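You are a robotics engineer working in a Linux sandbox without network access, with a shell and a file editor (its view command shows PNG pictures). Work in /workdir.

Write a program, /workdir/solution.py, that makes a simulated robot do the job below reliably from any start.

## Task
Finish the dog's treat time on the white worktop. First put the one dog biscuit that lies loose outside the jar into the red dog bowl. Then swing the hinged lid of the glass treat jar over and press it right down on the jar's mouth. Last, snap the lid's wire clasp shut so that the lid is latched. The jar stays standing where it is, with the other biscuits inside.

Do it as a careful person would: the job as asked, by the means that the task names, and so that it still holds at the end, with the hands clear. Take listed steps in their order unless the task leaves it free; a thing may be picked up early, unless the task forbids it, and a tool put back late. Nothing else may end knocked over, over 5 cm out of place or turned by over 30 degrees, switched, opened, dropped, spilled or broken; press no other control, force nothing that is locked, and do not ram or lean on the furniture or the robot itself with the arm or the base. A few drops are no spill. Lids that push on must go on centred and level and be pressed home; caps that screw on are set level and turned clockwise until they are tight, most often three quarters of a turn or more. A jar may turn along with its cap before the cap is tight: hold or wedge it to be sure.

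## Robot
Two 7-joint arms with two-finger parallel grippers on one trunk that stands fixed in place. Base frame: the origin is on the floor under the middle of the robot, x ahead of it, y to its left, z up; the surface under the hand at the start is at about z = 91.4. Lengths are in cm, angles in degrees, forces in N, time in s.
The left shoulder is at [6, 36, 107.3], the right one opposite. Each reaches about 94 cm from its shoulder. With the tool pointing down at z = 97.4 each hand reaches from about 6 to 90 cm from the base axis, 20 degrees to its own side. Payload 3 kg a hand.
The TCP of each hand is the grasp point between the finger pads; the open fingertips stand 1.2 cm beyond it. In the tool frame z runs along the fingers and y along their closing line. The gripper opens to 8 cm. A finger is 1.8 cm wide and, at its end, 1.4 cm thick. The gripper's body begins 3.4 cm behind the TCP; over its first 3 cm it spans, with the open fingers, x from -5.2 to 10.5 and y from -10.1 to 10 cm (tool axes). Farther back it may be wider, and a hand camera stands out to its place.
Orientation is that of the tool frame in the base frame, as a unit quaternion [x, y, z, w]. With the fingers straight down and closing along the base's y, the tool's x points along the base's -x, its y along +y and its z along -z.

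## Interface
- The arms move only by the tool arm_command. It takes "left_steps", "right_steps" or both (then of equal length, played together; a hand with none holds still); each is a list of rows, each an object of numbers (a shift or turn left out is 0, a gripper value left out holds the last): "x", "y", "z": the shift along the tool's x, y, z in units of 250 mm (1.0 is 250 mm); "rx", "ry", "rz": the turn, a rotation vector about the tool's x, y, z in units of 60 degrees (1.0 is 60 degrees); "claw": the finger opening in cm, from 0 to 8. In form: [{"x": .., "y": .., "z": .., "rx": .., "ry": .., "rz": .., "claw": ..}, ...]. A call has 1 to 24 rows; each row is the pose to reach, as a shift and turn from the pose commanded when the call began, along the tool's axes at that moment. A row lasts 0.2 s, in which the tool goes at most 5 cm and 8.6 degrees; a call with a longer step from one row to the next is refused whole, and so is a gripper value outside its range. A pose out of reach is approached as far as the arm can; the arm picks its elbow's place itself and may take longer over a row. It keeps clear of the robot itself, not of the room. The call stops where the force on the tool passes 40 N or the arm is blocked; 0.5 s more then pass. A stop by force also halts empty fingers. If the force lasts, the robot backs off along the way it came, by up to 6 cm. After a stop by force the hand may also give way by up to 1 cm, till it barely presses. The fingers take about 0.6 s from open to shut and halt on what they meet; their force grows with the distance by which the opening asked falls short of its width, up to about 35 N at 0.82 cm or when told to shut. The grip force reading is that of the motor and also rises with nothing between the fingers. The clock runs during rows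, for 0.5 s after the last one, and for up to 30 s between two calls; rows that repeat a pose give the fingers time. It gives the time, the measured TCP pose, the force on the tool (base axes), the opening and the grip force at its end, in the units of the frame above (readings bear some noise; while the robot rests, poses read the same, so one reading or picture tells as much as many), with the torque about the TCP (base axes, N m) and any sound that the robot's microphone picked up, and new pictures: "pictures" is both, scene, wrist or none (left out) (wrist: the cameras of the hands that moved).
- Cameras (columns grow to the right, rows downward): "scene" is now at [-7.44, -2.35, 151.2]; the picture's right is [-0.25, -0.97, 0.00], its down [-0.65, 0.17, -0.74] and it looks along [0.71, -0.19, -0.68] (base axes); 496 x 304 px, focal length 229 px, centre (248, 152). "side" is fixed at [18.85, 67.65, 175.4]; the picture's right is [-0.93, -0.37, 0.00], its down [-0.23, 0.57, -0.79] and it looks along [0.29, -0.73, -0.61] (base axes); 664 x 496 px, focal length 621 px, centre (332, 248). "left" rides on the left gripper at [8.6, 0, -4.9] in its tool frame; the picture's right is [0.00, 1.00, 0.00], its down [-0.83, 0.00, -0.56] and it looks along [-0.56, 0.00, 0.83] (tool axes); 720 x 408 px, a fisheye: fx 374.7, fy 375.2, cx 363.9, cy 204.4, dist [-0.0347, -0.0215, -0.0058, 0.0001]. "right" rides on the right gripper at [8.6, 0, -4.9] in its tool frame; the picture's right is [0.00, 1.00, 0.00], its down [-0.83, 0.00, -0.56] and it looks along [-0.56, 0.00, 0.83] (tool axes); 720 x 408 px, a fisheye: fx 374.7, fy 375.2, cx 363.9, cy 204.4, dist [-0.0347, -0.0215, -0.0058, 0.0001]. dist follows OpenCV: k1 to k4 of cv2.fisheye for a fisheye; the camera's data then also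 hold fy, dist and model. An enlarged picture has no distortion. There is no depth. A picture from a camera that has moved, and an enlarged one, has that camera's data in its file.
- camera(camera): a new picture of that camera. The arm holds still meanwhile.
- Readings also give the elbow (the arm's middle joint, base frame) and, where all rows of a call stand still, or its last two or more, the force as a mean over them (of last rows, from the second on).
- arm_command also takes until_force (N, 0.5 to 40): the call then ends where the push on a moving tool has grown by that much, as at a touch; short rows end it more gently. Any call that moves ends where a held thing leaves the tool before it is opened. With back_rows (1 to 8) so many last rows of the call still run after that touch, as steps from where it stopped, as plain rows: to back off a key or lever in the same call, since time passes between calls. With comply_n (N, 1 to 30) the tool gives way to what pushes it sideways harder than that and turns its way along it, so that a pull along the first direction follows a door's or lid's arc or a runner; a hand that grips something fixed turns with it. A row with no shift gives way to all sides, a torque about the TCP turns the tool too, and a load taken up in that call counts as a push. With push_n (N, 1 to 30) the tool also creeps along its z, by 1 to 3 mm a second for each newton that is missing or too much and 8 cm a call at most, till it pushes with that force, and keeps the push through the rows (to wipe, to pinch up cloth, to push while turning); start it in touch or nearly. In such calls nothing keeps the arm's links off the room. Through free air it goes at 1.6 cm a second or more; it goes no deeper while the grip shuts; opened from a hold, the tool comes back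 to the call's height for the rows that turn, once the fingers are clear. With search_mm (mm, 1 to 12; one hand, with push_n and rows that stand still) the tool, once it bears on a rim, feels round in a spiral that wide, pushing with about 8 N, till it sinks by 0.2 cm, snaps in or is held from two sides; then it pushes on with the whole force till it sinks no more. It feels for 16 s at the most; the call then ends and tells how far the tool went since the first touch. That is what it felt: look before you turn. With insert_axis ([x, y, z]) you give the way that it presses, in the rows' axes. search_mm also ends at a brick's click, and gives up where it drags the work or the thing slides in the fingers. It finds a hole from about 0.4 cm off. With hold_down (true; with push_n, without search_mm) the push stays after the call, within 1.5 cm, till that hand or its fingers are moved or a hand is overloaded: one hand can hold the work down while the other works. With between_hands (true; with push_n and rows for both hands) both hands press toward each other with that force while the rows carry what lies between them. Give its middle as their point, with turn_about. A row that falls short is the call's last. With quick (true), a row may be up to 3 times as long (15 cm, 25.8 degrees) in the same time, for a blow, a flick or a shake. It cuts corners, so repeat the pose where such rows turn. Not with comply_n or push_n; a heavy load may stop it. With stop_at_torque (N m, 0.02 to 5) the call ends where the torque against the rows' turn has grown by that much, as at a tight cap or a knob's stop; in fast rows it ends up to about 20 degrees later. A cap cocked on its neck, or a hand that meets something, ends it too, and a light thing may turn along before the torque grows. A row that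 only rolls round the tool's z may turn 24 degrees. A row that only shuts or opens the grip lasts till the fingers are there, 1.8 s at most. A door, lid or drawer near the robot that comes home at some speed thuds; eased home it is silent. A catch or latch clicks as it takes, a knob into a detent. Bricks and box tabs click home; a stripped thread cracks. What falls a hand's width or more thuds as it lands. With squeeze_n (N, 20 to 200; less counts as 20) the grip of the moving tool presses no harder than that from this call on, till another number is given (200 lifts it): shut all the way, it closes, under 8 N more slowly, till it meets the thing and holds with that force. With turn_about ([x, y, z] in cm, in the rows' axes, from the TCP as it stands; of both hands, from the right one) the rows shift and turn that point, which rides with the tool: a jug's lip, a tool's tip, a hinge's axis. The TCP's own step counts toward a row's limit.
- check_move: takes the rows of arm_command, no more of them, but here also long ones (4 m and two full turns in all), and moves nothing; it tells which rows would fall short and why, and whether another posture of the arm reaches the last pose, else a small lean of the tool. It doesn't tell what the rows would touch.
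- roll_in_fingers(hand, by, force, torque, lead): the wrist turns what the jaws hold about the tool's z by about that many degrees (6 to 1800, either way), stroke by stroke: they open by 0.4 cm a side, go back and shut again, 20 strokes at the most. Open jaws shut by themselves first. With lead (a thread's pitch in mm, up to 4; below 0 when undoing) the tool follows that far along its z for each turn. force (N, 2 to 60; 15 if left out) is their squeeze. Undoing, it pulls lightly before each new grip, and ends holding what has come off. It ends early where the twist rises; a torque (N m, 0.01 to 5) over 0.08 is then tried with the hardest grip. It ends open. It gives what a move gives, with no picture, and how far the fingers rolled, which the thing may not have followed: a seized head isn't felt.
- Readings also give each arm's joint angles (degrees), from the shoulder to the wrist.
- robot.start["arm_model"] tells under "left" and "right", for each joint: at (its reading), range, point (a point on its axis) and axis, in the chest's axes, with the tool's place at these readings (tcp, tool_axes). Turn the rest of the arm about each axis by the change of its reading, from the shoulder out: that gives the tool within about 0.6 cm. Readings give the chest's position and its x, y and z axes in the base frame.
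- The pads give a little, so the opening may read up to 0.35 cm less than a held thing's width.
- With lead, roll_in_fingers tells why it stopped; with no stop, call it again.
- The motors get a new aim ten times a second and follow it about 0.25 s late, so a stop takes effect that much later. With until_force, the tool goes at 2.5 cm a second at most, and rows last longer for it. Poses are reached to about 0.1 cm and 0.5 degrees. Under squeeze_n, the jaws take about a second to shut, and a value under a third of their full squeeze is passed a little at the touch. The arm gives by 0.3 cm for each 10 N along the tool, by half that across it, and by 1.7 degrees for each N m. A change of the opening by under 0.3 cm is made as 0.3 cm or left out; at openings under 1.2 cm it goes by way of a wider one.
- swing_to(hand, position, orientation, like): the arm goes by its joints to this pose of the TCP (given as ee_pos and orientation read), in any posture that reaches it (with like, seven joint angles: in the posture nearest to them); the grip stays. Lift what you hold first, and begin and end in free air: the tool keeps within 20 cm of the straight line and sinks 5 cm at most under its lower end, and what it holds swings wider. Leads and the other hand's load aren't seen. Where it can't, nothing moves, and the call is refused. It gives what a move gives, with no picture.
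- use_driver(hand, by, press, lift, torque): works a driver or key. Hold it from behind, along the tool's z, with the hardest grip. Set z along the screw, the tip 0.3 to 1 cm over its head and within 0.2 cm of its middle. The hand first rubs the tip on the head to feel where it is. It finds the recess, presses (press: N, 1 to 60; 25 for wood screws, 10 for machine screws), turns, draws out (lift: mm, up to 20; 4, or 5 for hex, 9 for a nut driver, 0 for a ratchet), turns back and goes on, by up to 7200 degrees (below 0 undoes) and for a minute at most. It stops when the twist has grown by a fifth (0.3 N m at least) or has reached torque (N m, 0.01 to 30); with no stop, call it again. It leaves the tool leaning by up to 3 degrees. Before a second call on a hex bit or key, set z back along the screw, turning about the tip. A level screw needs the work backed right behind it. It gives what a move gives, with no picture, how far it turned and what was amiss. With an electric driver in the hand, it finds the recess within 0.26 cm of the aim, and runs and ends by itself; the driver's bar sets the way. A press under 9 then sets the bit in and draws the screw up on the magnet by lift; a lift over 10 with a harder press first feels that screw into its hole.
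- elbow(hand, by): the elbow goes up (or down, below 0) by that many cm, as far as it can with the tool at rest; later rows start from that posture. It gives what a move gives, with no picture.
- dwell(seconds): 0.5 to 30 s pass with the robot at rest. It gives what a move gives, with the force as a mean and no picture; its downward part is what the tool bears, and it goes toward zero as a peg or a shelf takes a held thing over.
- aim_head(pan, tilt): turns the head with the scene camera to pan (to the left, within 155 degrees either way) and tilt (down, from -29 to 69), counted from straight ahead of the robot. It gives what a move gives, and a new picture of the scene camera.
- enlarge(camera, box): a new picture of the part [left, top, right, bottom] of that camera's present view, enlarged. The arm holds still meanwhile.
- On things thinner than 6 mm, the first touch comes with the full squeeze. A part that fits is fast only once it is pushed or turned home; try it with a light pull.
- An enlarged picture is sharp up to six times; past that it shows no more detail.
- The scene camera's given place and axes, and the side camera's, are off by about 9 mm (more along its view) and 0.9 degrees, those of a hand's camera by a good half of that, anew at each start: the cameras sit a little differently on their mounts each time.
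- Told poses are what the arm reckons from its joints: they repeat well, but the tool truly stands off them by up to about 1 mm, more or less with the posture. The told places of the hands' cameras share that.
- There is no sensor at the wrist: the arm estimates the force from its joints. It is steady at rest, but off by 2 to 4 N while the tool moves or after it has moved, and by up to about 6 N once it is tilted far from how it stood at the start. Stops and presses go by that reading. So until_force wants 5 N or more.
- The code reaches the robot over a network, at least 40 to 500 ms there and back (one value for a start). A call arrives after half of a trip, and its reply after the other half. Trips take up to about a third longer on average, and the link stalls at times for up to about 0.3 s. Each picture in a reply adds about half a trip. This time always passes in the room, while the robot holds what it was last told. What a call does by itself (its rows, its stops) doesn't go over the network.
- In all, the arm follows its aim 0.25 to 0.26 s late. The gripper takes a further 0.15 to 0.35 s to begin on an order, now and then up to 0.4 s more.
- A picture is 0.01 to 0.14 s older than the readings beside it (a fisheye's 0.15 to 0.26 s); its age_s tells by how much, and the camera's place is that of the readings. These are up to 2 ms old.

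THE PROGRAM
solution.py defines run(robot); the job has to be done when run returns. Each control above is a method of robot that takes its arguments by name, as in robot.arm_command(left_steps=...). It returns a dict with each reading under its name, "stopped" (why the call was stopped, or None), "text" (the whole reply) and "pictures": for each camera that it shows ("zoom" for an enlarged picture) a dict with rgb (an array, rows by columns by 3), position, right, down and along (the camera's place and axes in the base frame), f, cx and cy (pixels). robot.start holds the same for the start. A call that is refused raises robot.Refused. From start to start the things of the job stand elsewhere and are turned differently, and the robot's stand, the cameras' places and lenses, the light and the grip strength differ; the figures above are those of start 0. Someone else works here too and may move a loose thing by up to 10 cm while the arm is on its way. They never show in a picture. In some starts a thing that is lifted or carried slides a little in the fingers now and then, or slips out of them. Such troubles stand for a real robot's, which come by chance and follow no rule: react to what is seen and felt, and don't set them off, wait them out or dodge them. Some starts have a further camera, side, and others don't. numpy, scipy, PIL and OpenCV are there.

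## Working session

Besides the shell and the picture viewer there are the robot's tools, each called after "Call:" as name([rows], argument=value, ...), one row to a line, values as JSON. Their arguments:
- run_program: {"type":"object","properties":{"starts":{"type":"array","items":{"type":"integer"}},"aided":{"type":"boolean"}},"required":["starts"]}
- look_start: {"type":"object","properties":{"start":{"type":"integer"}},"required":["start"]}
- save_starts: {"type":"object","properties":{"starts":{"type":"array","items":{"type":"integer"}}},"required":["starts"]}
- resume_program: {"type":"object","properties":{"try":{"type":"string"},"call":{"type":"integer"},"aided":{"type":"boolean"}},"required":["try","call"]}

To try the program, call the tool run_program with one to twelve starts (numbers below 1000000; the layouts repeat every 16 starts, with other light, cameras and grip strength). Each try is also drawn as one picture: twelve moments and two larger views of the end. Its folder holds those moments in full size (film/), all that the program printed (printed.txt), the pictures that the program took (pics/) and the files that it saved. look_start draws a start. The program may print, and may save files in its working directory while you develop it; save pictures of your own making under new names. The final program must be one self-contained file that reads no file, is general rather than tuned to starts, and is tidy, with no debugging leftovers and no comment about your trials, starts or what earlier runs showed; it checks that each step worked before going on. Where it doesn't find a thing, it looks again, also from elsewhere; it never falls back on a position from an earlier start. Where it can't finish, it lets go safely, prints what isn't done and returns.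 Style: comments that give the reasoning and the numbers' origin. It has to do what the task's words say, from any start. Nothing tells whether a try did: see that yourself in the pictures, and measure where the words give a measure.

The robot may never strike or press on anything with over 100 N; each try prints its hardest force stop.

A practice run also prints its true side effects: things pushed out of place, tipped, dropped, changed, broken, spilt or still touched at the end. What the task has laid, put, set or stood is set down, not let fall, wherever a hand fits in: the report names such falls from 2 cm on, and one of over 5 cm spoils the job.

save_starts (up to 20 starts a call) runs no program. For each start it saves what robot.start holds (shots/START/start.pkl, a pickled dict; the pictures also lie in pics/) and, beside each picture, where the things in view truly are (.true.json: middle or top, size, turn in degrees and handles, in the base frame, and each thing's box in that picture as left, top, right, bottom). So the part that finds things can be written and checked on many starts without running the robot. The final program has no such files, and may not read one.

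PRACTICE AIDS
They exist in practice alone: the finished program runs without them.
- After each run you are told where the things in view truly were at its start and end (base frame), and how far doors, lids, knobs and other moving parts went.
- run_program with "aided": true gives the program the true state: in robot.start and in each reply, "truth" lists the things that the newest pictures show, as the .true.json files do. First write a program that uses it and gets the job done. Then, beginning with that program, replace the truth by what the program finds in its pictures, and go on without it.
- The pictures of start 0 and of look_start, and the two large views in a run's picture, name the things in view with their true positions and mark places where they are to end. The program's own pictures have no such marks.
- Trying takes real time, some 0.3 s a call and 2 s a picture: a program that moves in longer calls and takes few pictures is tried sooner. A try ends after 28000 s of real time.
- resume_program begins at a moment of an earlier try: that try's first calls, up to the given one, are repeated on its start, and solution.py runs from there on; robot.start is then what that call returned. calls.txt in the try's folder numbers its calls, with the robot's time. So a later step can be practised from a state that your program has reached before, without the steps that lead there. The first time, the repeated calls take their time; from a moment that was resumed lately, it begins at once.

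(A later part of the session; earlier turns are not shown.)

Call:
run_program(starts=[30013,41006,52015,63008,74009,85001,96010,107015,118003,129006,140011,151012])

```text
start 30013: the program ran to its end; ended at 130 s after 67 calls; force stops 0; side effects: none; picture: runs/024_start30013/film.png
truly, at the start (base frame, cm): spare dog biscuit middle [33.5, -0.7, 92.0], turned -36.0 degrees; dog food bowl middle [40.0, -18.3, 94.1], turned -74.0 degrees; treat jar lid middle [74.8, 15.5, 119.1], turned to 150.0 degrees (shut 0.0, open 150.0); jar clasp middle [77.4, 18.0, 126.3], turned to 75.0 degrees (shut 0.0, open 75.0)
truly, at the end (base frame, cm): spare dog biscuit middle [39.6, -18.4, 93.0], turned -35.0 degrees; dog food bowl middle [40.0, -18.3, 94.1], turned -74.0 degrees; treat jar lid middle [68.4, 9.3, 113.1], turned to -0.0 degrees (shut 0.0, open 150.0); jar clasp middle [65.5, 6.6, 108.0], turned to 0.0 degrees (shut 0.0, open 75.0); dotted dog lead middle [63.1, -7.2, 93.0], its own corners [[59.3, 0.6, 91.5], [63.4, -11.8, 91.5], [63.4, -11.8, 94.5], [59.3, 0.6, 94.5]], 19% lying open; dog biscuit middle [66.8, 9.4, 101.7], turned -45.0 degrees; lead loop clamp middle [63.7, -11.8, 93.1], turned 63.0 degrees; snap hook middle [60.8, 4.5, 93.1], turned -122.0 degrees; dog biscuit middle [66.1, 10.9, 99.6], turned 76.0 degrees; dog biscuit middle [69.1, 7.0, 96.7], turned -32.0 degrees; dog biscuit middle [66.8, 9.4, 95.7], turned 69.0 degrees; dog biscuit middle [67.3, 11.1, 97.9], turned 159.0 degrees; dog biscuit middle [69.8, 11.5, 100.5], turned -51.0 degrees; dog biscuit middle [71.8, 8.0, 98.2], turned -117.0 degrees; dog biscuit middle [66.4, 13.8, 99.0], turned -127.0 degrees; dog biscuit middle [70.1, 6.6, 94.6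], turned -35.0 degrees
truly, parts that move: treat jar lid turns from 0 (shut) to 150 (open) degrees: 150 at the start, -0 to 150 on the way, -0 at the end; jar clasp turns from 0 (shut) to 75 (open) degrees: 75 at the start, 0 to 75 on the way, 0 at the end; left drawer slides from 0 (shut) to 420 (open) mm: 0 at the start, 0 to 0 on the way, 0 at the end; crate bolt slides from 0 (shut) to 43 (open) mm: 0 at the start, 0 to 0 on the way, 0 at the end
Done: the biscuit is in the bowl, the lid is down and the clasp has clicked.

start 41006: the program ran to its end; ended at 115 s after 65 calls; force stops 0; side effects: none; picture: runs/024_start41006/film.png
truly, at the start (base frame, cm): spare dog biscuit middle [42.9, 6.5, 92.0], turned 39.0 degrees; dog food bowl middle [38.9, -16.3, 94.1], turned 13.0 degrees; treat jar lid middle [74.8, 20.5, 119.1], turned to 150.0 degrees (shut 0.0, open 150.0); jar clasp middle [77.4, 23.0, 126.3], turned to 75.0 degrees (shut 0.0, open 75.0)
truly, at the end (base frame, cm): spare dog biscuit middle [39.2, -16.6, 93.0], turned 39.0 degrees; dog food bowl middle [38.9, -16.3, 94.1], turned 13.0 degrees; treat jar lid middle [68.4, 14.3, 113.1], turned to -0.0 degrees (shut 0.0, open 150.0); jar clasp middle [65.5, 11.6, 108.0], turned to 0.0 degrees (shut 0.0, open 75.0); dotted dog lead middle [63.1, -2.2, 93.0], its own corners [[59.3, 5.6, 91.5], [63.4, -6.8, 91.5], [63.4, -6.8, 94.5], [59.3, 5.6, 94.5]], 19% lying open; lead loop clamp middle [63.7, -6.8, 93.1], turned 63.0 degrees; dog biscuit middle [66.7, 14.3, 101.7], turned -45.0 degrees; snap hook middle [60.8, 9.5, 93.1], turned -122.0 degrees; dog biscuit middle [66.1, 15.8, 99.6], turned 76.0 degrees; dog biscuit middle [69.1, 11.9, 96.8], turned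 -32.0 degrees; dog biscuit middle [66.8, 14.3, 95.7], turned 69.0 degrees; dog biscuit middle [67.3, 16.1, 97.9], turned 159.0 degrees; dog biscuit middle [69.7, 16.4, 100.5], turned -50.0 degrees; dog biscuit middle [71.7, 13.0, 98.2], turned -117.0 degrees; dog biscuit middle [70.0, 11.6, 94.6], turned -35.0 degrees; dog biscuit middle [66.4, 18.8, 99.0], turned -127.0 degrees
truly, parts that move: treat jar lid turns from 0 (shut) to 150 (open) degrees: 150 at the start, -0 to 150 on the way, -0 at the end; jar clasp turns from 0 (shut) to 75 (open) degrees: 75 at the start, 0 to 75 on the way, 0 at the end; left drawer slides from 0 (shut) to 420 (open) mm: 0 at the start, 0 to 0 on the way, 0 at the end; crate bolt slides from 0 (shut) to 43 (open) mm: 0 at the start, 0 to 0 on the way, 0 at the end; right drawer slides from 0 (shut) to 420 (open) mm: 0 at the start, 0 to 0 on the way, 0 at the end
Done: the biscuit is in the bowl, the lid is down and the clasp has clicked.

start 52015: the program ran to its end; ended at 148 s after 69 calls; force stops 0; side effects: none; picture: runs/024_start52015/film.png
truly, at the start (base frame, cm): spare dog biscuit middle [34.8, 3.2, 92.0], turned -15.0 degrees; dog food bowl middle [35.8, -31.6, 94.1], turned -17.0 degrees; treat jar lid middle [74.8, 15.5, 119.1], turned to 150.0 degrees (shut 0.0, open 150.0); jar clasp middle [77.4, 18.0, 126.3], turned to 75.0 degrees (shut 0.0, open 75.0)
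truly, at the end (base frame, cm): spare dog biscuit middle [35.1, -31.6, 93.0], turned -15.0 degrees; dog food bowl middle [35.8, -31.6, 94.1], turned -17.0 degrees; treat jar lid middle [68.4, 9.3, 113.1], turned to -0.0 degrees (shut 0.0, open 150.0); jar clasp middle [65.5, 6.6, 108.0], turned to 0.0 degrees (shut 0.0, open 75.0); dotted dog lead middle [63.1, -7.2, 93.0], its own corners [[59.3, 0.6, 91.5], [63.4, -11.8, 91.5], [63.4, -11.8, 94.5], [59.3, 0.6, 94.5]], 19% lying open; lead loop clamp middle [63.7, -11.8, 93.1], turned 63.0 degrees; dog biscuit middle [66.7, 9.3, 101.7], turned -45.0 degrees; snap hook middle [60.8, 4.4, 93.1], turned -122.0 degrees; dog biscuit middle [66.1, 10.9, 99.6], turned 76.0 degrees; dog biscuit middle [69.1, 6.9, 96.7], turned -32.0 degrees; dog biscuit middle [66.8, 9.3, 95.7], turned 69.0 degrees; dog biscuit middle [67.3, 11.1, 97.9], turned 159.0 degrees; dog biscuit middle [69.8, 11.5, 100.5], turned -51.0 degrees; dog biscuit middle [71.8, 8.0, 98.1], turned -116.0 degrees; dog biscuit middle [66.4, 13.8, 99.0], turned -126.0 degrees; dog biscuit middle [70.1, 6.6, 94.6], turned -35.0 degrees
truly, parts that move: treat jar lid turns from 0 (shut) to 150 (open) degrees: 150 at the start, -0 to 150 on the way, -0 at the end; jar clasp turns from 0 (shut) to 75 (open) degrees: 75 at the start, -0 to 75 on the way, 0 at the end; left drawer slides from 0 (shut) to 420 (open) mm: 0 at the start, 0 to 0 on the way, 0 at the end; crate bolt slides from 0 (shut) to 43 (open) mm: 0 at the start, 0 to 0 on the way, 0 at the end; right drawer slides from 0 (shut) to 420 (open) mm: 0 at the start, 0 to 0 on the way, 0 at the end; left sunglasses arm turns from 0 (shut) to 87 (open) degrees: -0 at the start, -0 to -0 on the way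, -0 at the end; right sunglasses arm turns from 0 (shut) to 87 (open) degrees: -0 at the start, -0 to -0 on the way, -0 at the end
Done: the biscuit is in the bowl, the lid is down and the clasp has clicked.

start 63008: the program ran to its end; ended at 121 s after 66 calls; force stops 0; side effects: none; picture: runs/024_start63008/film.png
truly, at the start (base frame, cm): spare dog biscuit middle [33.9, 3.7, 92.0], turned 159.0 degrees; dog food bowl middle [36.1, -27.5, 94.1], turned 161.0 degrees; treat jar lid middle [74.8, 15.5, 119.1], turned to 150.0 degrees (shut 0.0, open 150.0); jar clasp middle [77.4, 18.0, 126.3], turned to 75.0 degrees (shut 0.0, open 75.0)
truly, at the end (base frame, cm): spare dog biscuit middle [35.9, -27.8, 93.0], turned 159.0 degrees; dog food bowl middle [36.1, -27.5, 94.1], turned 161.0 degrees; treat jar lid middle [68.4, 9.3, 113.1], turned to -0.0 degrees (shut 0.0, open 150.0); jar clasp middle [65.5, 6.6, 108.0], turned to 0.0 degrees (shut 0.0, open 75.0); dotted dog lead middle [63.1, -7.2, 93.0], its own corners [[59.3, 0.6, 91.5], [63.4, -11.8, 91.5], [63.4, -11.8, 94.5], [59.3, 0.6, 94.5]], 19% lying open; lead loop clamp middle [63.7, -11.8, 93.1], turned 63.0 degrees; dog biscuit middle [66.8, 9.4, 101.7], turned -45.0 degrees; snap hook middle [60.8, 4.4, 93.1], turned -122.0 degrees; dog biscuit middle [66.1, 10.8, 99.6], turned 76.0 degrees; dog biscuit middle [69.1, 6.9, 96.8], turned -32.0 degrees; dog biscuit middle [66.8, 9.3, 95.7], turned 69.0 degrees; dog biscuit middle [67.3, 11.1, 97.9], turned 159.0 degrees; dog biscuit middle [69.7, 11.5, 100.5], turned -50.0 degrees; dog biscuit middle [71.8, 8.0, 98.2], turned -117.0 degrees; dog biscuit middle [66.4, 13.8, 99.0], turned -127.0 degrees;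 dog biscuit middle [70.1, 6.6, 94.6], turned -35.0 degrees
truly, parts that move: treat jar lid turns from 0 (shut) to 150 (open) degrees: 150 at the start, -0 to 150 on the way, -0 at the end; jar clasp turns from 0 (shut) to 75 (open) degrees: 75 at the start, 0 to 75 on the way, 0 at the end; left drawer slides from 0 (shut) to 420 (open) mm: 0 at the start, 0 to 0 on the way, 0 at the end; crate bolt slides from 0 (shut) to 43 (open) mm: 0 at the start, 0 to 0 on the way, 0 at the end; right drawer slides from 0 (shut) to 420 (open) mm: 0 at the start, 0 to 0 on the way, 0 at the end; left sunglasses arm turns from 0 (shut) to 87 (open) degrees: -0 at the start, -0 to -0 on the way, -0 at the end; right sunglasses arm turns from 0 (shut) to 87 (open) degrees: -0 at the start, -0 to -0 on the way, -0 at the end
Done: the biscuit is in the bowl, the lid is down and the clasp has clicked.

start 74009: the program ran to its end; ended at 129 s after 67 calls; force stops 0; side effects: none; picture: runs/024_start74009/film.png
truly, at the start (base frame, cm): spare dog biscuit middle [51.0, 6.7, 92.0], turned -44.0 degrees; dog food bowl middle [43.0, -11.1, 94.1], turned 107.0 degrees; treat jar lid middle [74.8, 20.5, 119.1], turned to 150.0 degrees (shut 0.0, open 150.0); jar clasp middle [77.4, 23.0, 126.3], turned to 75.0 degrees (shut 0.0, open 75.0); velvet hanger middle [70.0, 57.1, 125.0], turned 180.0 degrees; velvet hanger middle [70.0, 69.7, 125.0], turned 180.0 degrees
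truly, at the end (base frame, cm): spare dog biscuit middle [42.7, -11.3, 93.0], turned -44.0 degrees; dog food bowl middle [43.0, -11.1, 94.1], turned 107.0 degrees; treat jar lid middle [68.4, 14.3, 113.1], turned to -0.0 degrees (shut 0.0, open 150.0); jar clasp middle [65.6, 11.6, 108.0], turned to 0.0 degrees (shut 0.0, open 75.0); dotted dog lead middle [63.1, -2.2, 93.0], its own corners [[59.3, 5.6, 91.5], [63.4, -6.8, 91.5], [63.4, -6.8, 94.5], [59.3, 5.6, 94.5]], 19% lying open; lead loop clamp middle [63.7, -6.8, 93.1], turned 63.0 degrees; dog biscuit middle [66.8, 14.4, 101.7], turned -45.0 degrees; snap hook middle [60.9, 9.4, 93.1], turned -122.0 degrees; dog biscuit middle [66.1, 15.9, 99.6], turned 76.0 degrees; dog biscuit middle [69.2, 11.9, 96.7], turned -32.0 degrees; dog biscuit middle [66.8, 14.3, 95.7], turned 69.0 degrees; dog biscuit middle [67.3, 16.1, 97.9], turned 159.0 degrees; dog biscuit middle [69.8, 16.5, 100.5], turned -51.0 degrees; dog biscuit middle [71.8, 13.0, 98.2], turned -117.0 degrees; dog biscuit middle [66.4, 18.8, 99.0], turned -127.0 degrees; dog biscuit middle [70.1, 11.6, 94.6], turned -35.0 degrees
truly, parts that move: treat jar lid turns from 0 (shut) to 150 (open) degrees: 150 at the start, -0 to 150 on the way, -0 at the end; jar clasp turns from 0 (shut) to 75 (open) degrees: 75 at the start, -0 to 75 on the way, 0 at the end; left drawer slides from 0 (shut) to 420 (open) mm: 0 at the start, 0 to 0 on the way, 0 at the end; crate bolt slides from 0 (shut) to 43 (open) mm: 0 at the start, 0 to 0 on the way, 0 at the end
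Done: the biscuit is in the bowl, the lid is down and the clasp has clicked.

start 85001: the program ran to its end; ended at 132 s after 67 calls; force stops 0; side effects: none; picture: runs/024_start85001/film.png
truly, at the start (base frame, cm): spare dog biscuit middle [51.0, 6.7, 92.0], turned -44.0 degrees; dog food bowl middle [43.0, -11.1, 94.1], turned 107.0 degrees; treat jar lid middle [74.8, 20.5, 119.1], turned to 150.0 degrees (shut 0.0, open 150.0); jar clasp middle [77.4, 23.0, 126.3], turned to 75.0 degrees (shut 0.0, open 75.0)
truly, at the end (base frame, cm): spare dog biscuit middle [42.9, -10.9, 93.0], turned -44.0 degrees; dog food bowl middle [43.0, -11.1, 94.1], turned 107.0 degrees; treat jar lid middle [68.4, 14.3, 113.1], turned to -0.0 degrees (shut 0.0, open 150.0); jar clasp middle [65.6, 11.6, 108.0], turned to 0.0 degrees (shut 0.0, open 75.0); dotted dog lead middle [63.1, -2.2, 93.0], its own corners [[59.3, 5.6, 91.5], [63.4, -6.8, 91.5], [63.4, -6.8, 94.5], [59.3, 5.6, 94.5]], 19% lying open; lead loop clamp middle [63.7, -6.8, 93.1], turned 63.0 degrees; dog biscuit middle [66.8, 14.4, 101.7], turned -45.0 degrees; snap hook middle [60.9, 9.4, 93.1], turned -122.0 degrees; dog biscuit middle [66.1, 15.8, 99.6], turned 76.0 degrees; dog biscuit middle [69.2, 11.9, 96.7], turned -32.0 degrees; dog biscuit middle [66.8, 14.3, 95.7], turned 69.0 degrees; dog biscuit middle [67.3, 16.1, 97.9], turned 159.0 degrees; dog biscuit middle [69.8, 16.5, 100.5], turned -51.0 degrees; dog biscuit middle [71.8, 13.0, 98.2], turned -117.0 degrees; dog biscuit middle [66.4, 18.8, 99.0], turned -127.0 degrees; dog biscuit middle [70.1, 11.6, 94.6], turned -35.0 degrees
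truly, parts that move: treat jar lid turns from 0 (shut) to 150 (open) degrees: 150 at the start, -0 to 150 on the way, -0 at the end; jar clasp turns from 0 (shut) to 75 (open) degrees: 75 at the start, 0 to 75 on the way, 0 at the end; left drawer slides from 0 (shut) to 420 (open) mm: 0 at the start, 0 to 0 on the way, 0 at the end; crate bolt slides from 0 (shut) to 43 (open) mm: 0 at the start, 0 to 0 on the way, 0 at the end
Done: the biscuit is in the bowl, the lid is down and the clasp has clicked.

start 96010: the program ran to its end; ended at 140 s after 67 calls; force stops 0; side effects: none; picture: runs/024_start96010/film.png
truly, at the start (base frame, cm): spare dog biscuit middle [36.5, 0.8, 92.0], turned -73.0 degrees; dog food bowl middle [33.1, -41.3, 94.1], turned -70.0 degrees; treat jar lid middle [74.8, 10.5, 119.1], turned to 150.0 degrees (shut 0.0, open 150.0); jar clasp middle [77.4, 13.0, 126.3], turned to 75.0 degrees (shut 0.0, open 75.0)
truly, at the end (base frame, cm): spare dog biscuit middle [32.8, -41.4, 93.0], turned -72.0 degrees; dog food bowl middle [33.1, -41.3, 94.1], turned -70.0 degrees; treat jar lid middle [68.4, 4.3, 113.1], turned to -0.0 degrees (shut 0.0, open 150.0); jar clasp middle [65.5, 1.6, 108.0], turned to 0.0 degrees (shut 0.0, open 75.0); dotted dog lead middle [63.1, -12.2, 93.0], its own corners [[59.3, -4.4, 91.5], [63.4, -16.8, 91.5], [63.4, -16.8, 94.5], [59.3, -4.4, 94.5]], 19% lying open; lead loop clamp middle [63.7, -16.8, 93.1], turned 63.0 degrees; dog biscuit middle [66.7, 4.4, 101.7], turned -45.0 degrees; snap hook middle [60.8, -0.5, 93.1], turned -122.0 degrees; dog biscuit middle [66.1, 5.9, 99.6], turned 76.0 degrees; dog biscuit middle [69.1, 1.9, 96.7], turned -32.0 degrees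; dog biscuit middle [66.8, 4.4, 95.7], turned 69.0 degrees; dog biscuit middle [67.3, 6.1, 97.9], turned 159.0 degrees; dog biscuit middle [69.8, 6.5, 100.5], turned -51.0 degrees; dog biscuit middle [71.8, 3.0, 98.2], turned -117.0 degrees; dog biscuit middle [66.4, 8.8, 99.0], turned -127.0 degrees; dog biscuit middle [70.1, 1.6, 94.6], turned -35.0 degrees
truly, parts that move: treat jar lid turns from 0 (shut) to 150 (open) degrees: 150 at the start, -0 to 150 on the way, -0 at the end; jar clasp turns from 0 (shut) to 75 (open) degrees: 75 at the start, -0 to 75 on the way, 0 at the end; left drawer slides from 0 (shut) to 420 (open) mm: 0 at the start, 0 to 0 on the way, 0 at the end; right drawer slides from 0 (shut) to 420 (open) mm: 0 at the start, 0 to 0 on the way, 0 at the end; crate bolt slides from 0 (shut) to 43 (open) mm: 0 at the start, 0 to 0 on the way, 0 at the end; left sunglasses arm turns from 0 (shut) to 87 (open) degrees: -0 at the start, -0 to -0 on the way, -0 at the end; right sunglasses arm turns from 0 (shut) to 87 (open) degrees: -0 at the start, -0 to -0 on the way, -0 at the end
Done: the biscuit is in the bowl, the lid is down and the clasp has clicked.

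start 107015: the program ran to its end; ended at 126 s after 70 calls; force stops 0; side effects: none; picture: runs/024_start107015/film.png
truly, at the start (base frame, cm): spare dog biscuit middle [51.6, -0.5, 92.0], turned 13.0 degrees; dog food bowl middle [44.4, -29.0, 94.1], turned -53.0 degrees; treat jar lid middle [79.8, 15.5, 119.1], turned to 150.0 degrees (shut 0.0, open 150.0); jar clasp middle [82.4, 18.0, 126.3], turned to 75.0 degrees (shut 0.0, open 75.0)
truly, at the end (base frame, cm): spare dog biscuit middle [44.4, -29.3, 93.0], turned 13.0 degrees; dog food bowl middle [44.4, -29.0, 94.1], turned -53.0 degrees; treat jar lid middle [73.4, 9.3, 113.1], turned to -0.0 degrees (shut 0.0, open 150.0); jar clasp middle [70.5, 6.6, 108.0], turned to 0.0 degrees (shut 0.0, open 75.0); dotted dog lead middle [68.1, -7.2, 93.0], its own corners [[64.3, 0.6, 91.5], [68.4, -11.8, 91.5], [68.4, -11.8, 94.5], [64.3, 0.6, 94.5]], 19% lying open; dog biscuit middle [71.8, 9.3, 101.7], turned -45.0 degrees; lead loop clamp middle [68.7, -11.8, 93.1], turned 63.0 degrees; snap hook middle [65.8, 4.4, 93.1], turned -122.0 degrees; dog biscuit middle [71.1, 10.8, 99.6], turned 76.0 degrees; dog biscuit middle [74.1, 6.9, 96.8], turned -32.0 degrees; dog biscuit middle [71.8, 9.3, 95.7], turned 69.0 degrees; dog biscuit middle [72.3, 11.1, 97.9], turned 159.0 degrees; dog biscuit middle [74.8, 11.5, 100.5], turned -51.0 degrees; dog biscuit middle [76.8, 8.0, 98.2], turned -117.0 degrees; dog biscuit middle [71.4, 13.8, 99.0], turned -127.0 degrees; dog biscuit middle [75.1, 6.6, 94.6], turned -35.0 degrees
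truly, parts that move: treat jar lid turns from 0 (shut) to 150 (open) degrees: 150 at the start, -0 to 150 on the way, -0 at the end; jar clasp turns from 0 (shut) to 75 (open) degrees: 75 at the start, 0 to 75 on the way, 0 at the end; left drawer slides from 0 (shut) to 420 (open) mm: 0 at the start, 0 to 0 on the way, 0 at the end; crate bolt slides from 0 (shut) to 43 (open) mm: 0 at the start, 0 to 0 on the way, 0 at the end; right drawer slides from 0 (shut) to 420 (open) mm: 0 at the start, 0 to 0 on the way, 0 at the end; right sunglasses arm turns from 0 (shut) to 87 (open) degrees: -0 at the start, -0 to -0 on the way, -0 at the end; left sunglasses arm turns from 0 (shut) to 87 (open) degrees: -0 at the start, -0 to -0 on the way, -0 at the end
Done: the biscuit is in the bowl, the lid is down and the clasp has clicked.

start 118003: the program ran to its end; ended at 126 s after 67 calls; force stops 0; side effects: none; picture: runs/024_start118003/film.png
truly, at the start (base frame, cm): spare dog biscuit middle [31.5, 7.9, 92.0], turned 12.0 degrees; dog food bowl middle [40.5, -17.4, 94.1], turned 161.0 degrees; treat jar lid middle [79.8, 20.5, 119.1], turned to 150.0 degrees (shut 0.0, open 150.0); jar clasp middle [82.4, 23.0, 126.3], turned to 75.0 degrees (shut 0.0, open 75.0)
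truly, at the end (base frame, cm): spare dog biscuit middle [40.3, -17.0, 93.0], turned 11.0 degrees; dog food bowl middle [40.5, -17.4, 94.1], turned 161.0 degrees; treat jar lid middle [73.4, 14.3, 113.1], turned to -0.0 degrees (shut 0.0, open 150.0); jar clasp middle [70.5, 11.5, 108.0], turned to 0.0 degrees (shut 0.0, open 75.0); dotted dog lead middle [68.1, -2.2, 93.0], its own corners [[64.3, 5.6, 91.5], [68.4, -6.8, 91.5], [68.4, -6.8, 94.5], [64.3, 5.6, 94.5]], 19% lying open; dog biscuit middle [71.8, 14.3, 101.7], turned -44.0 degrees; lead loop clamp middle [68.7, -6.8, 93.1], turned 63.0 degrees; snap hook middle [65.9, 9.4, 93.1], turned -122.0 degrees; dog biscuit middle [71.1, 15.8, 99.6], turned 76.0 degrees; dog biscuit middle [74.1, 11.9, 96.8], turned -32.0 degrees; dog biscuit middle [71.8, 14.3, 95.7], turned 69.0 degrees; dog biscuit middle [72.3, 16.1, 97.9], turned 159.0 degrees; dog biscuit middle [74.8, 16.4, 100.5], turned -50.0 degrees; dog biscuit middle [76.8, 13.0, 98.2], turned -117.0 degrees; dog biscuit middle [71.4, 18.8, 99.0], turned -127.0 degrees; dog biscuit middle [75.1, 11.6, 94.6], turned -35.0 degrees
truly, parts that move: treat jar lid turns from 0 (shut) to 150 (open) degrees: 150 at the start, -0 to 150 on the way, -0 at the end; jar clasp turns from 0 (shut) to 75 (open) degrees: 75 at the start, 0 to 75 on the way, 0 at the end; left drawer slides from 0 (shut) to 420 (open) mm: 0 at the start, 0 to 0 on the way, 0 at the end; crate bolt slides from 0 (shut) to 43 (open) mm: 0 at the start, 0 to 0 on the way, 0 at the end; right drawer slides from 0 (shut) to 420 (open) mm: 0 at the start, 0 to 0 on the way, 0 at the end; left sunglasses arm turns from 0 (shut) to 87 (open) degrees: -0 at the start, -0 to -0 on the way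, -0 at the end
Done: the biscuit is in the bowl, the lid is down and the clasp has clicked.

start 129006: the program ran to its end; ended at 138 s after 66 calls; force stops 0; side effects: none; picture: runs/024_start129006/film.png
truly, at the start (base frame, cm): spare dog biscuit middle [42.9, 6.5, 92.0], turned 39.0 degrees; dog food bowl middle [38.9, -16.3, 94.1], turned 13.0 degrees; treat jar lid middle [74.8, 20.5, 119.1], turned to 150.0 degrees (shut 0.0, open 150.0); jar clasp middle [77.4, 23.0, 126.3], turned to 75.0 degrees (shut 0.0, open 75.0)
truly, at the end (base frame, cm): spare dog biscuit middle [38.9, -16.2, 93.0], turned 39.0 degrees; dog food bowl middle [38.9, -16.3, 94.1], turned 13.0 degrees; treat jar lid middle [68.4, 14.3, 113.1], turned to -0.0 degrees (shut 0.0, open 150.0); jar clasp middle [65.5, 11.6, 108.0], turned to 0.0 degrees (shut 0.0, open 75.0); dotted dog lead middle [63.1, -2.2, 93.0], its own corners [[59.3, 5.6, 91.5], [63.4, -6.8, 91.5], [63.4, -6.8, 94.5], [59.3, 5.6, 94.5]], 19% lying open; lead loop clamp middle [63.7, -6.8, 93.1], turned 63.0 degrees; dog biscuit middle [66.8, 14.4, 101.7], turned -45.0 degrees; snap hook middle [60.8, 9.5, 93.1], turned -122.0 degrees; dog biscuit middle [66.1, 15.9, 99.6], turned 76.0 degrees; dog biscuit middle [69.1, 11.9, 96.7], turned -32.0 degrees; dog biscuit middle [66.8, 14.4, 95.7], turned 69.0 degrees; dog biscuit middle [67.3, 16.1, 97.9], turned 159.0 degrees; dog biscuit middle [69.8, 16.5, 100.5], turned -51.0 degrees; dog biscuit middle [71.8, 13.0, 98.2], turned -117.0 degrees; dog biscuit middle [66.4, 18.8, 99.0], turned -127.0 degrees; dog biscuit middle [70.1, 11.6, 94.6], turned -35.0 degrees
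truly, parts that move: treat jar lid turns from 0 (shut) to 150 (open) degrees: 150 at the start, -0 to 150 on the way, -0 at the end; jar clasp turns from 0 (shut) to 75 (open) degrees: 75 at the start, -0 to 75 on the way, 0 at the end; left drawer slides from 0 (shut) to 420 (open) mm: 0 at the start, 0 to 0 on the way, 0 at the end; crate bolt slides from 0 (shut) to 43 (open) mm: 0 at the start, 0 to 0 on the way, 0 at the end; right drawer slides from 0 (shut) to 420 (open) mm: 0 at the start, 0 to 0 on the way, 0 at the end
Done: the biscuit is in the bowl, the lid is down and the clasp has clicked.

start 140011: the program ran to its end; ended at 143 s after 71 calls; force stops 0; side effects: none; picture: runs/024_start140011/film.png
truly, at the start (base frame, cm): spare dog biscuit middle [51.6, 0.2, 92.0], turned -16.0 degrees; dog food bowl middle [39.5, -40.0, 94.1], turned 108.0 degrees; treat jar lid middle [74.8, 15.5, 119.1], turned to 150.0 degrees (shut 0.0, open 150.0); jar clasp middle [77.4, 18.0, 126.3], turned to 75.0 degrees (shut 0.0, open 75.0)
truly, at the end (base frame, cm): spare dog biscuit middle [39.3, -39.8, 93.0], turned -16.0 degrees; dog food bowl middle [39.5, -40.0, 94.1], turned 108.0 degrees; treat jar lid middle [68.4, 9.3, 113.1], turned to -0.0 degrees (shut 0.0, open 150.0); jar clasp middle [65.5, 6.6, 108.0], turned to 0.0 degrees (shut 0.0, open 75.0); dotted dog lead middle [63.1, -7.2, 93.0], its own corners [[59.3, 0.6, 91.5], [63.4, -11.8, 91.5], [63.4, -11.8, 94.5], [59.3, 0.6, 94.5]], 19% lying open; dog biscuit middle [66.8, 9.4, 101.7], turned -45.0 degrees; lead loop clamp middle [63.7, -11.8, 93.1], turned 63.0 degrees; snap hook middle [60.8, 4.4, 93.1], turned -122.0 degrees; dog biscuit middle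 [66.1, 10.9, 99.6], turned 76.0 degrees; dog biscuit middle [69.1, 6.9, 96.7], turned -32.0 degrees; dog biscuit middle [67.3, 11.1, 97.9], turned 159.0 degrees; dog biscuit middle [66.8, 9.3, 95.7], turned 69.0 degrees; dog biscuit middle [69.8, 11.5, 100.5], turned -51.0 degrees; dog biscuit middle [71.8, 8.0, 98.2], turned -117.0 degrees; dog biscuit middle [66.4, 13.8, 99.0], turned -127.0 degrees; dog biscuit middle [70.1, 6.6, 94.6], turned -35.0 degrees
truly, parts that move: treat jar lid turns from 0 (shut) to 150 (open) degrees: 150 at the start, -0 to 150 on the way, -0 at the end; jar clasp turns from 0 (shut) to 75 (open) degrees: 75 at the start, -0 to 75 on the way, 0 at the end; left drawer slides from 0 (shut) to 420 (open) mm: 0 at the start, 0 to 0 on the way, 0 at the end; left sunglasses arm turns from 0 (shut) to 87 (open) degrees: -0 at the start, -0 to -0 on the way, -0 at the end; right drawer slides from 0 (shut) to 420 (open) mm: 0 at the start, 0 to 0 on the way, 0 at the end; right sunglasses arm turns from 0 (shut) to 87 (open) degrees: -0 at the start, -0 to -0 on the way, -0 at the end; crate bolt slides from 0 (shut) to 43 (open) mm: 0 at the start, 0 to 0 on the way, 0 at the end
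Done: the biscuit is in the bowl, the lid is down and the clasp has clicked.

start 151012: the program ran to its end; ended at 124 s after 67 calls; force stops 0; side effects: none; picture: runs/024_start151012/film.png
truly, at the start (base frame, cm): spare dog biscuit middle [40.0, -3.1, 92.0], turned 23.0 degrees; dog food bowl middle [39.2, -45.7, 94.1], turned 17.0 degrees; treat jar lid middle [74.8, 10.5, 119.1], turned to 150.0 degrees (shut 0.0, open 150.0); jar clasp middle [77.4, 13.0, 126.3], turned to 75.0 degrees (shut 0.0, open 75.0)
truly, at the end (base frame, cm): spare dog biscuit middle [39.3, -46.6, 93.0], turned 21.0 degrees; dog food bowl middle [39.2, -45.7, 94.1], turned 17.0 degrees; treat jar lid middle [68.4, 4.3, 113.1], turned to -0.0 degrees (shut 0.0, open 150.0); jar clasp middle [65.6, 1.5, 108.0], turned to 0.0 degrees (shut 0.0, open 75.0); dotted dog lead middle [63.1, -12.2, 93.0], its own corners [[59.3, -4.4, 91.5], [63.4, -16.8, 91.5], [63.4, -16.8, 94.5], [59.3, -4.4, 94.5]], 19% lying open; dog biscuit middle [66.8, 4.3, 101.7], turned -44.0 degrees; lead loop clamp middle [63.7, -16.8, 93.1], turned 63.0 degrees; snap hook middle [60.8, -0.6, 93.1], turned -122.0 degrees; dog biscuit middle [66.1, 5.8, 99.6], turned 76.0 degrees; dog biscuit middle [69.2, 1.9, 96.8], turned -32.0 degrees; dog biscuit middle [66.8, 4.3, 95.7], turned 69.0 degrees; dog biscuit middle [67.3, 6.1, 97.9], turned 159.0 degrees; dog biscuit middle [69.8, 6.4, 100.5], turned -50.0 degrees; dog biscuit middle [71.8, 3.0, 98.2], turned -117.0 degrees; dog biscuit middle [66.4, 8.8, 99.0], turned -127.0 degrees; dog biscuit middle [70.1, 1.6, 94.6], turned -35.0 degrees
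truly, parts that move: treat jar lid turns from 0 (shut) to 150 (open) degrees: 150 at the start, -0 to 150 on the way, -0 at the end; jar clasp turns from 0 (shut) to 75 (open) degrees: 75 at the start, -0 to 75 on the way, 0 at the end; left drawer slides from 0 (shut) to 420 (open) mm: 0 at the start, 0 to 0 on the way, 0 at the end; right drawer slides from 0 (shut) to 420 (open) mm: 0 at the start, 0 to 0 on the way, 0 at the end; right sunglasses arm turns from 0 (shut) to 87 (open) degrees: -0 at the start, -0 to -0 on the way, -0 at the end; crate bolt slides from 0 (shut) to 43 (open) mm: 0 at the start, 0 to 0 on the way, 0 at the end; left sunglasses arm turns from 0 (shut) to 87 (open) degrees: -0 at the start, -0 to -0 on the way, -0 at the end
Done: the biscuit is in the bowl, the lid is down and the clasp has clicked.
```

View /workdir/runs/024_start52015/film.png

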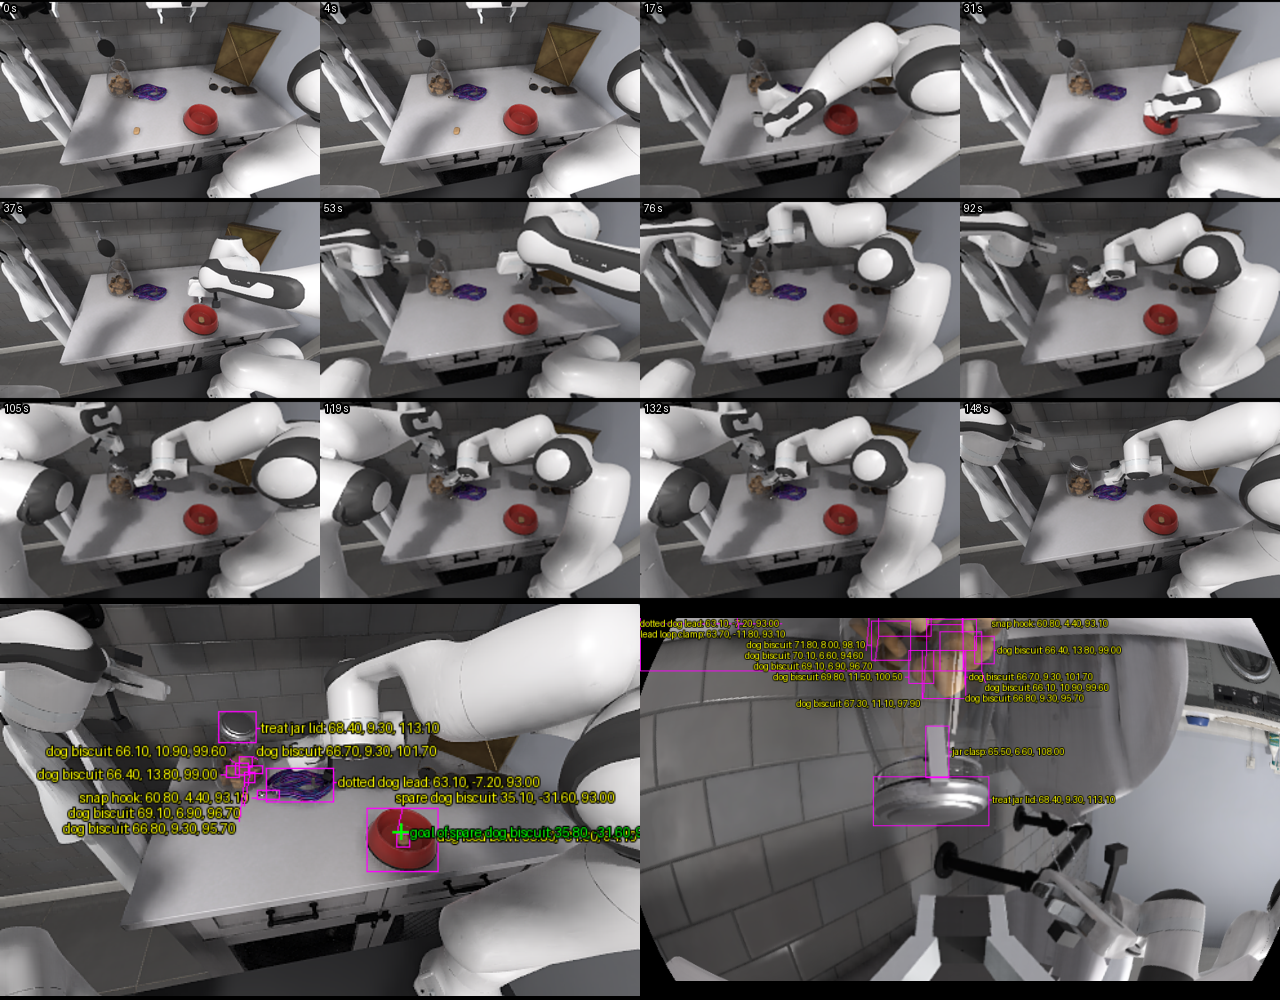

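```bash
cd /workdir; md5sum solution.py dev/final.py runs/024_start*/solution.py | cut -c1-32 | sort | uniq -c; grep -n -i -E "trial|start [0-9]|earlier|debug|truth|open\(|log\.txt" solution.py; wc -l solution.py; cat runs/024_start*/printed.txt | sort | uniq -c
```

```text
     14 4b20a952bda8afa23c1b0e5e76eb5b59
826 solution.py
     12 Done: the biscuit is in the bowl, the lid is down and the clasp has clicked.
```

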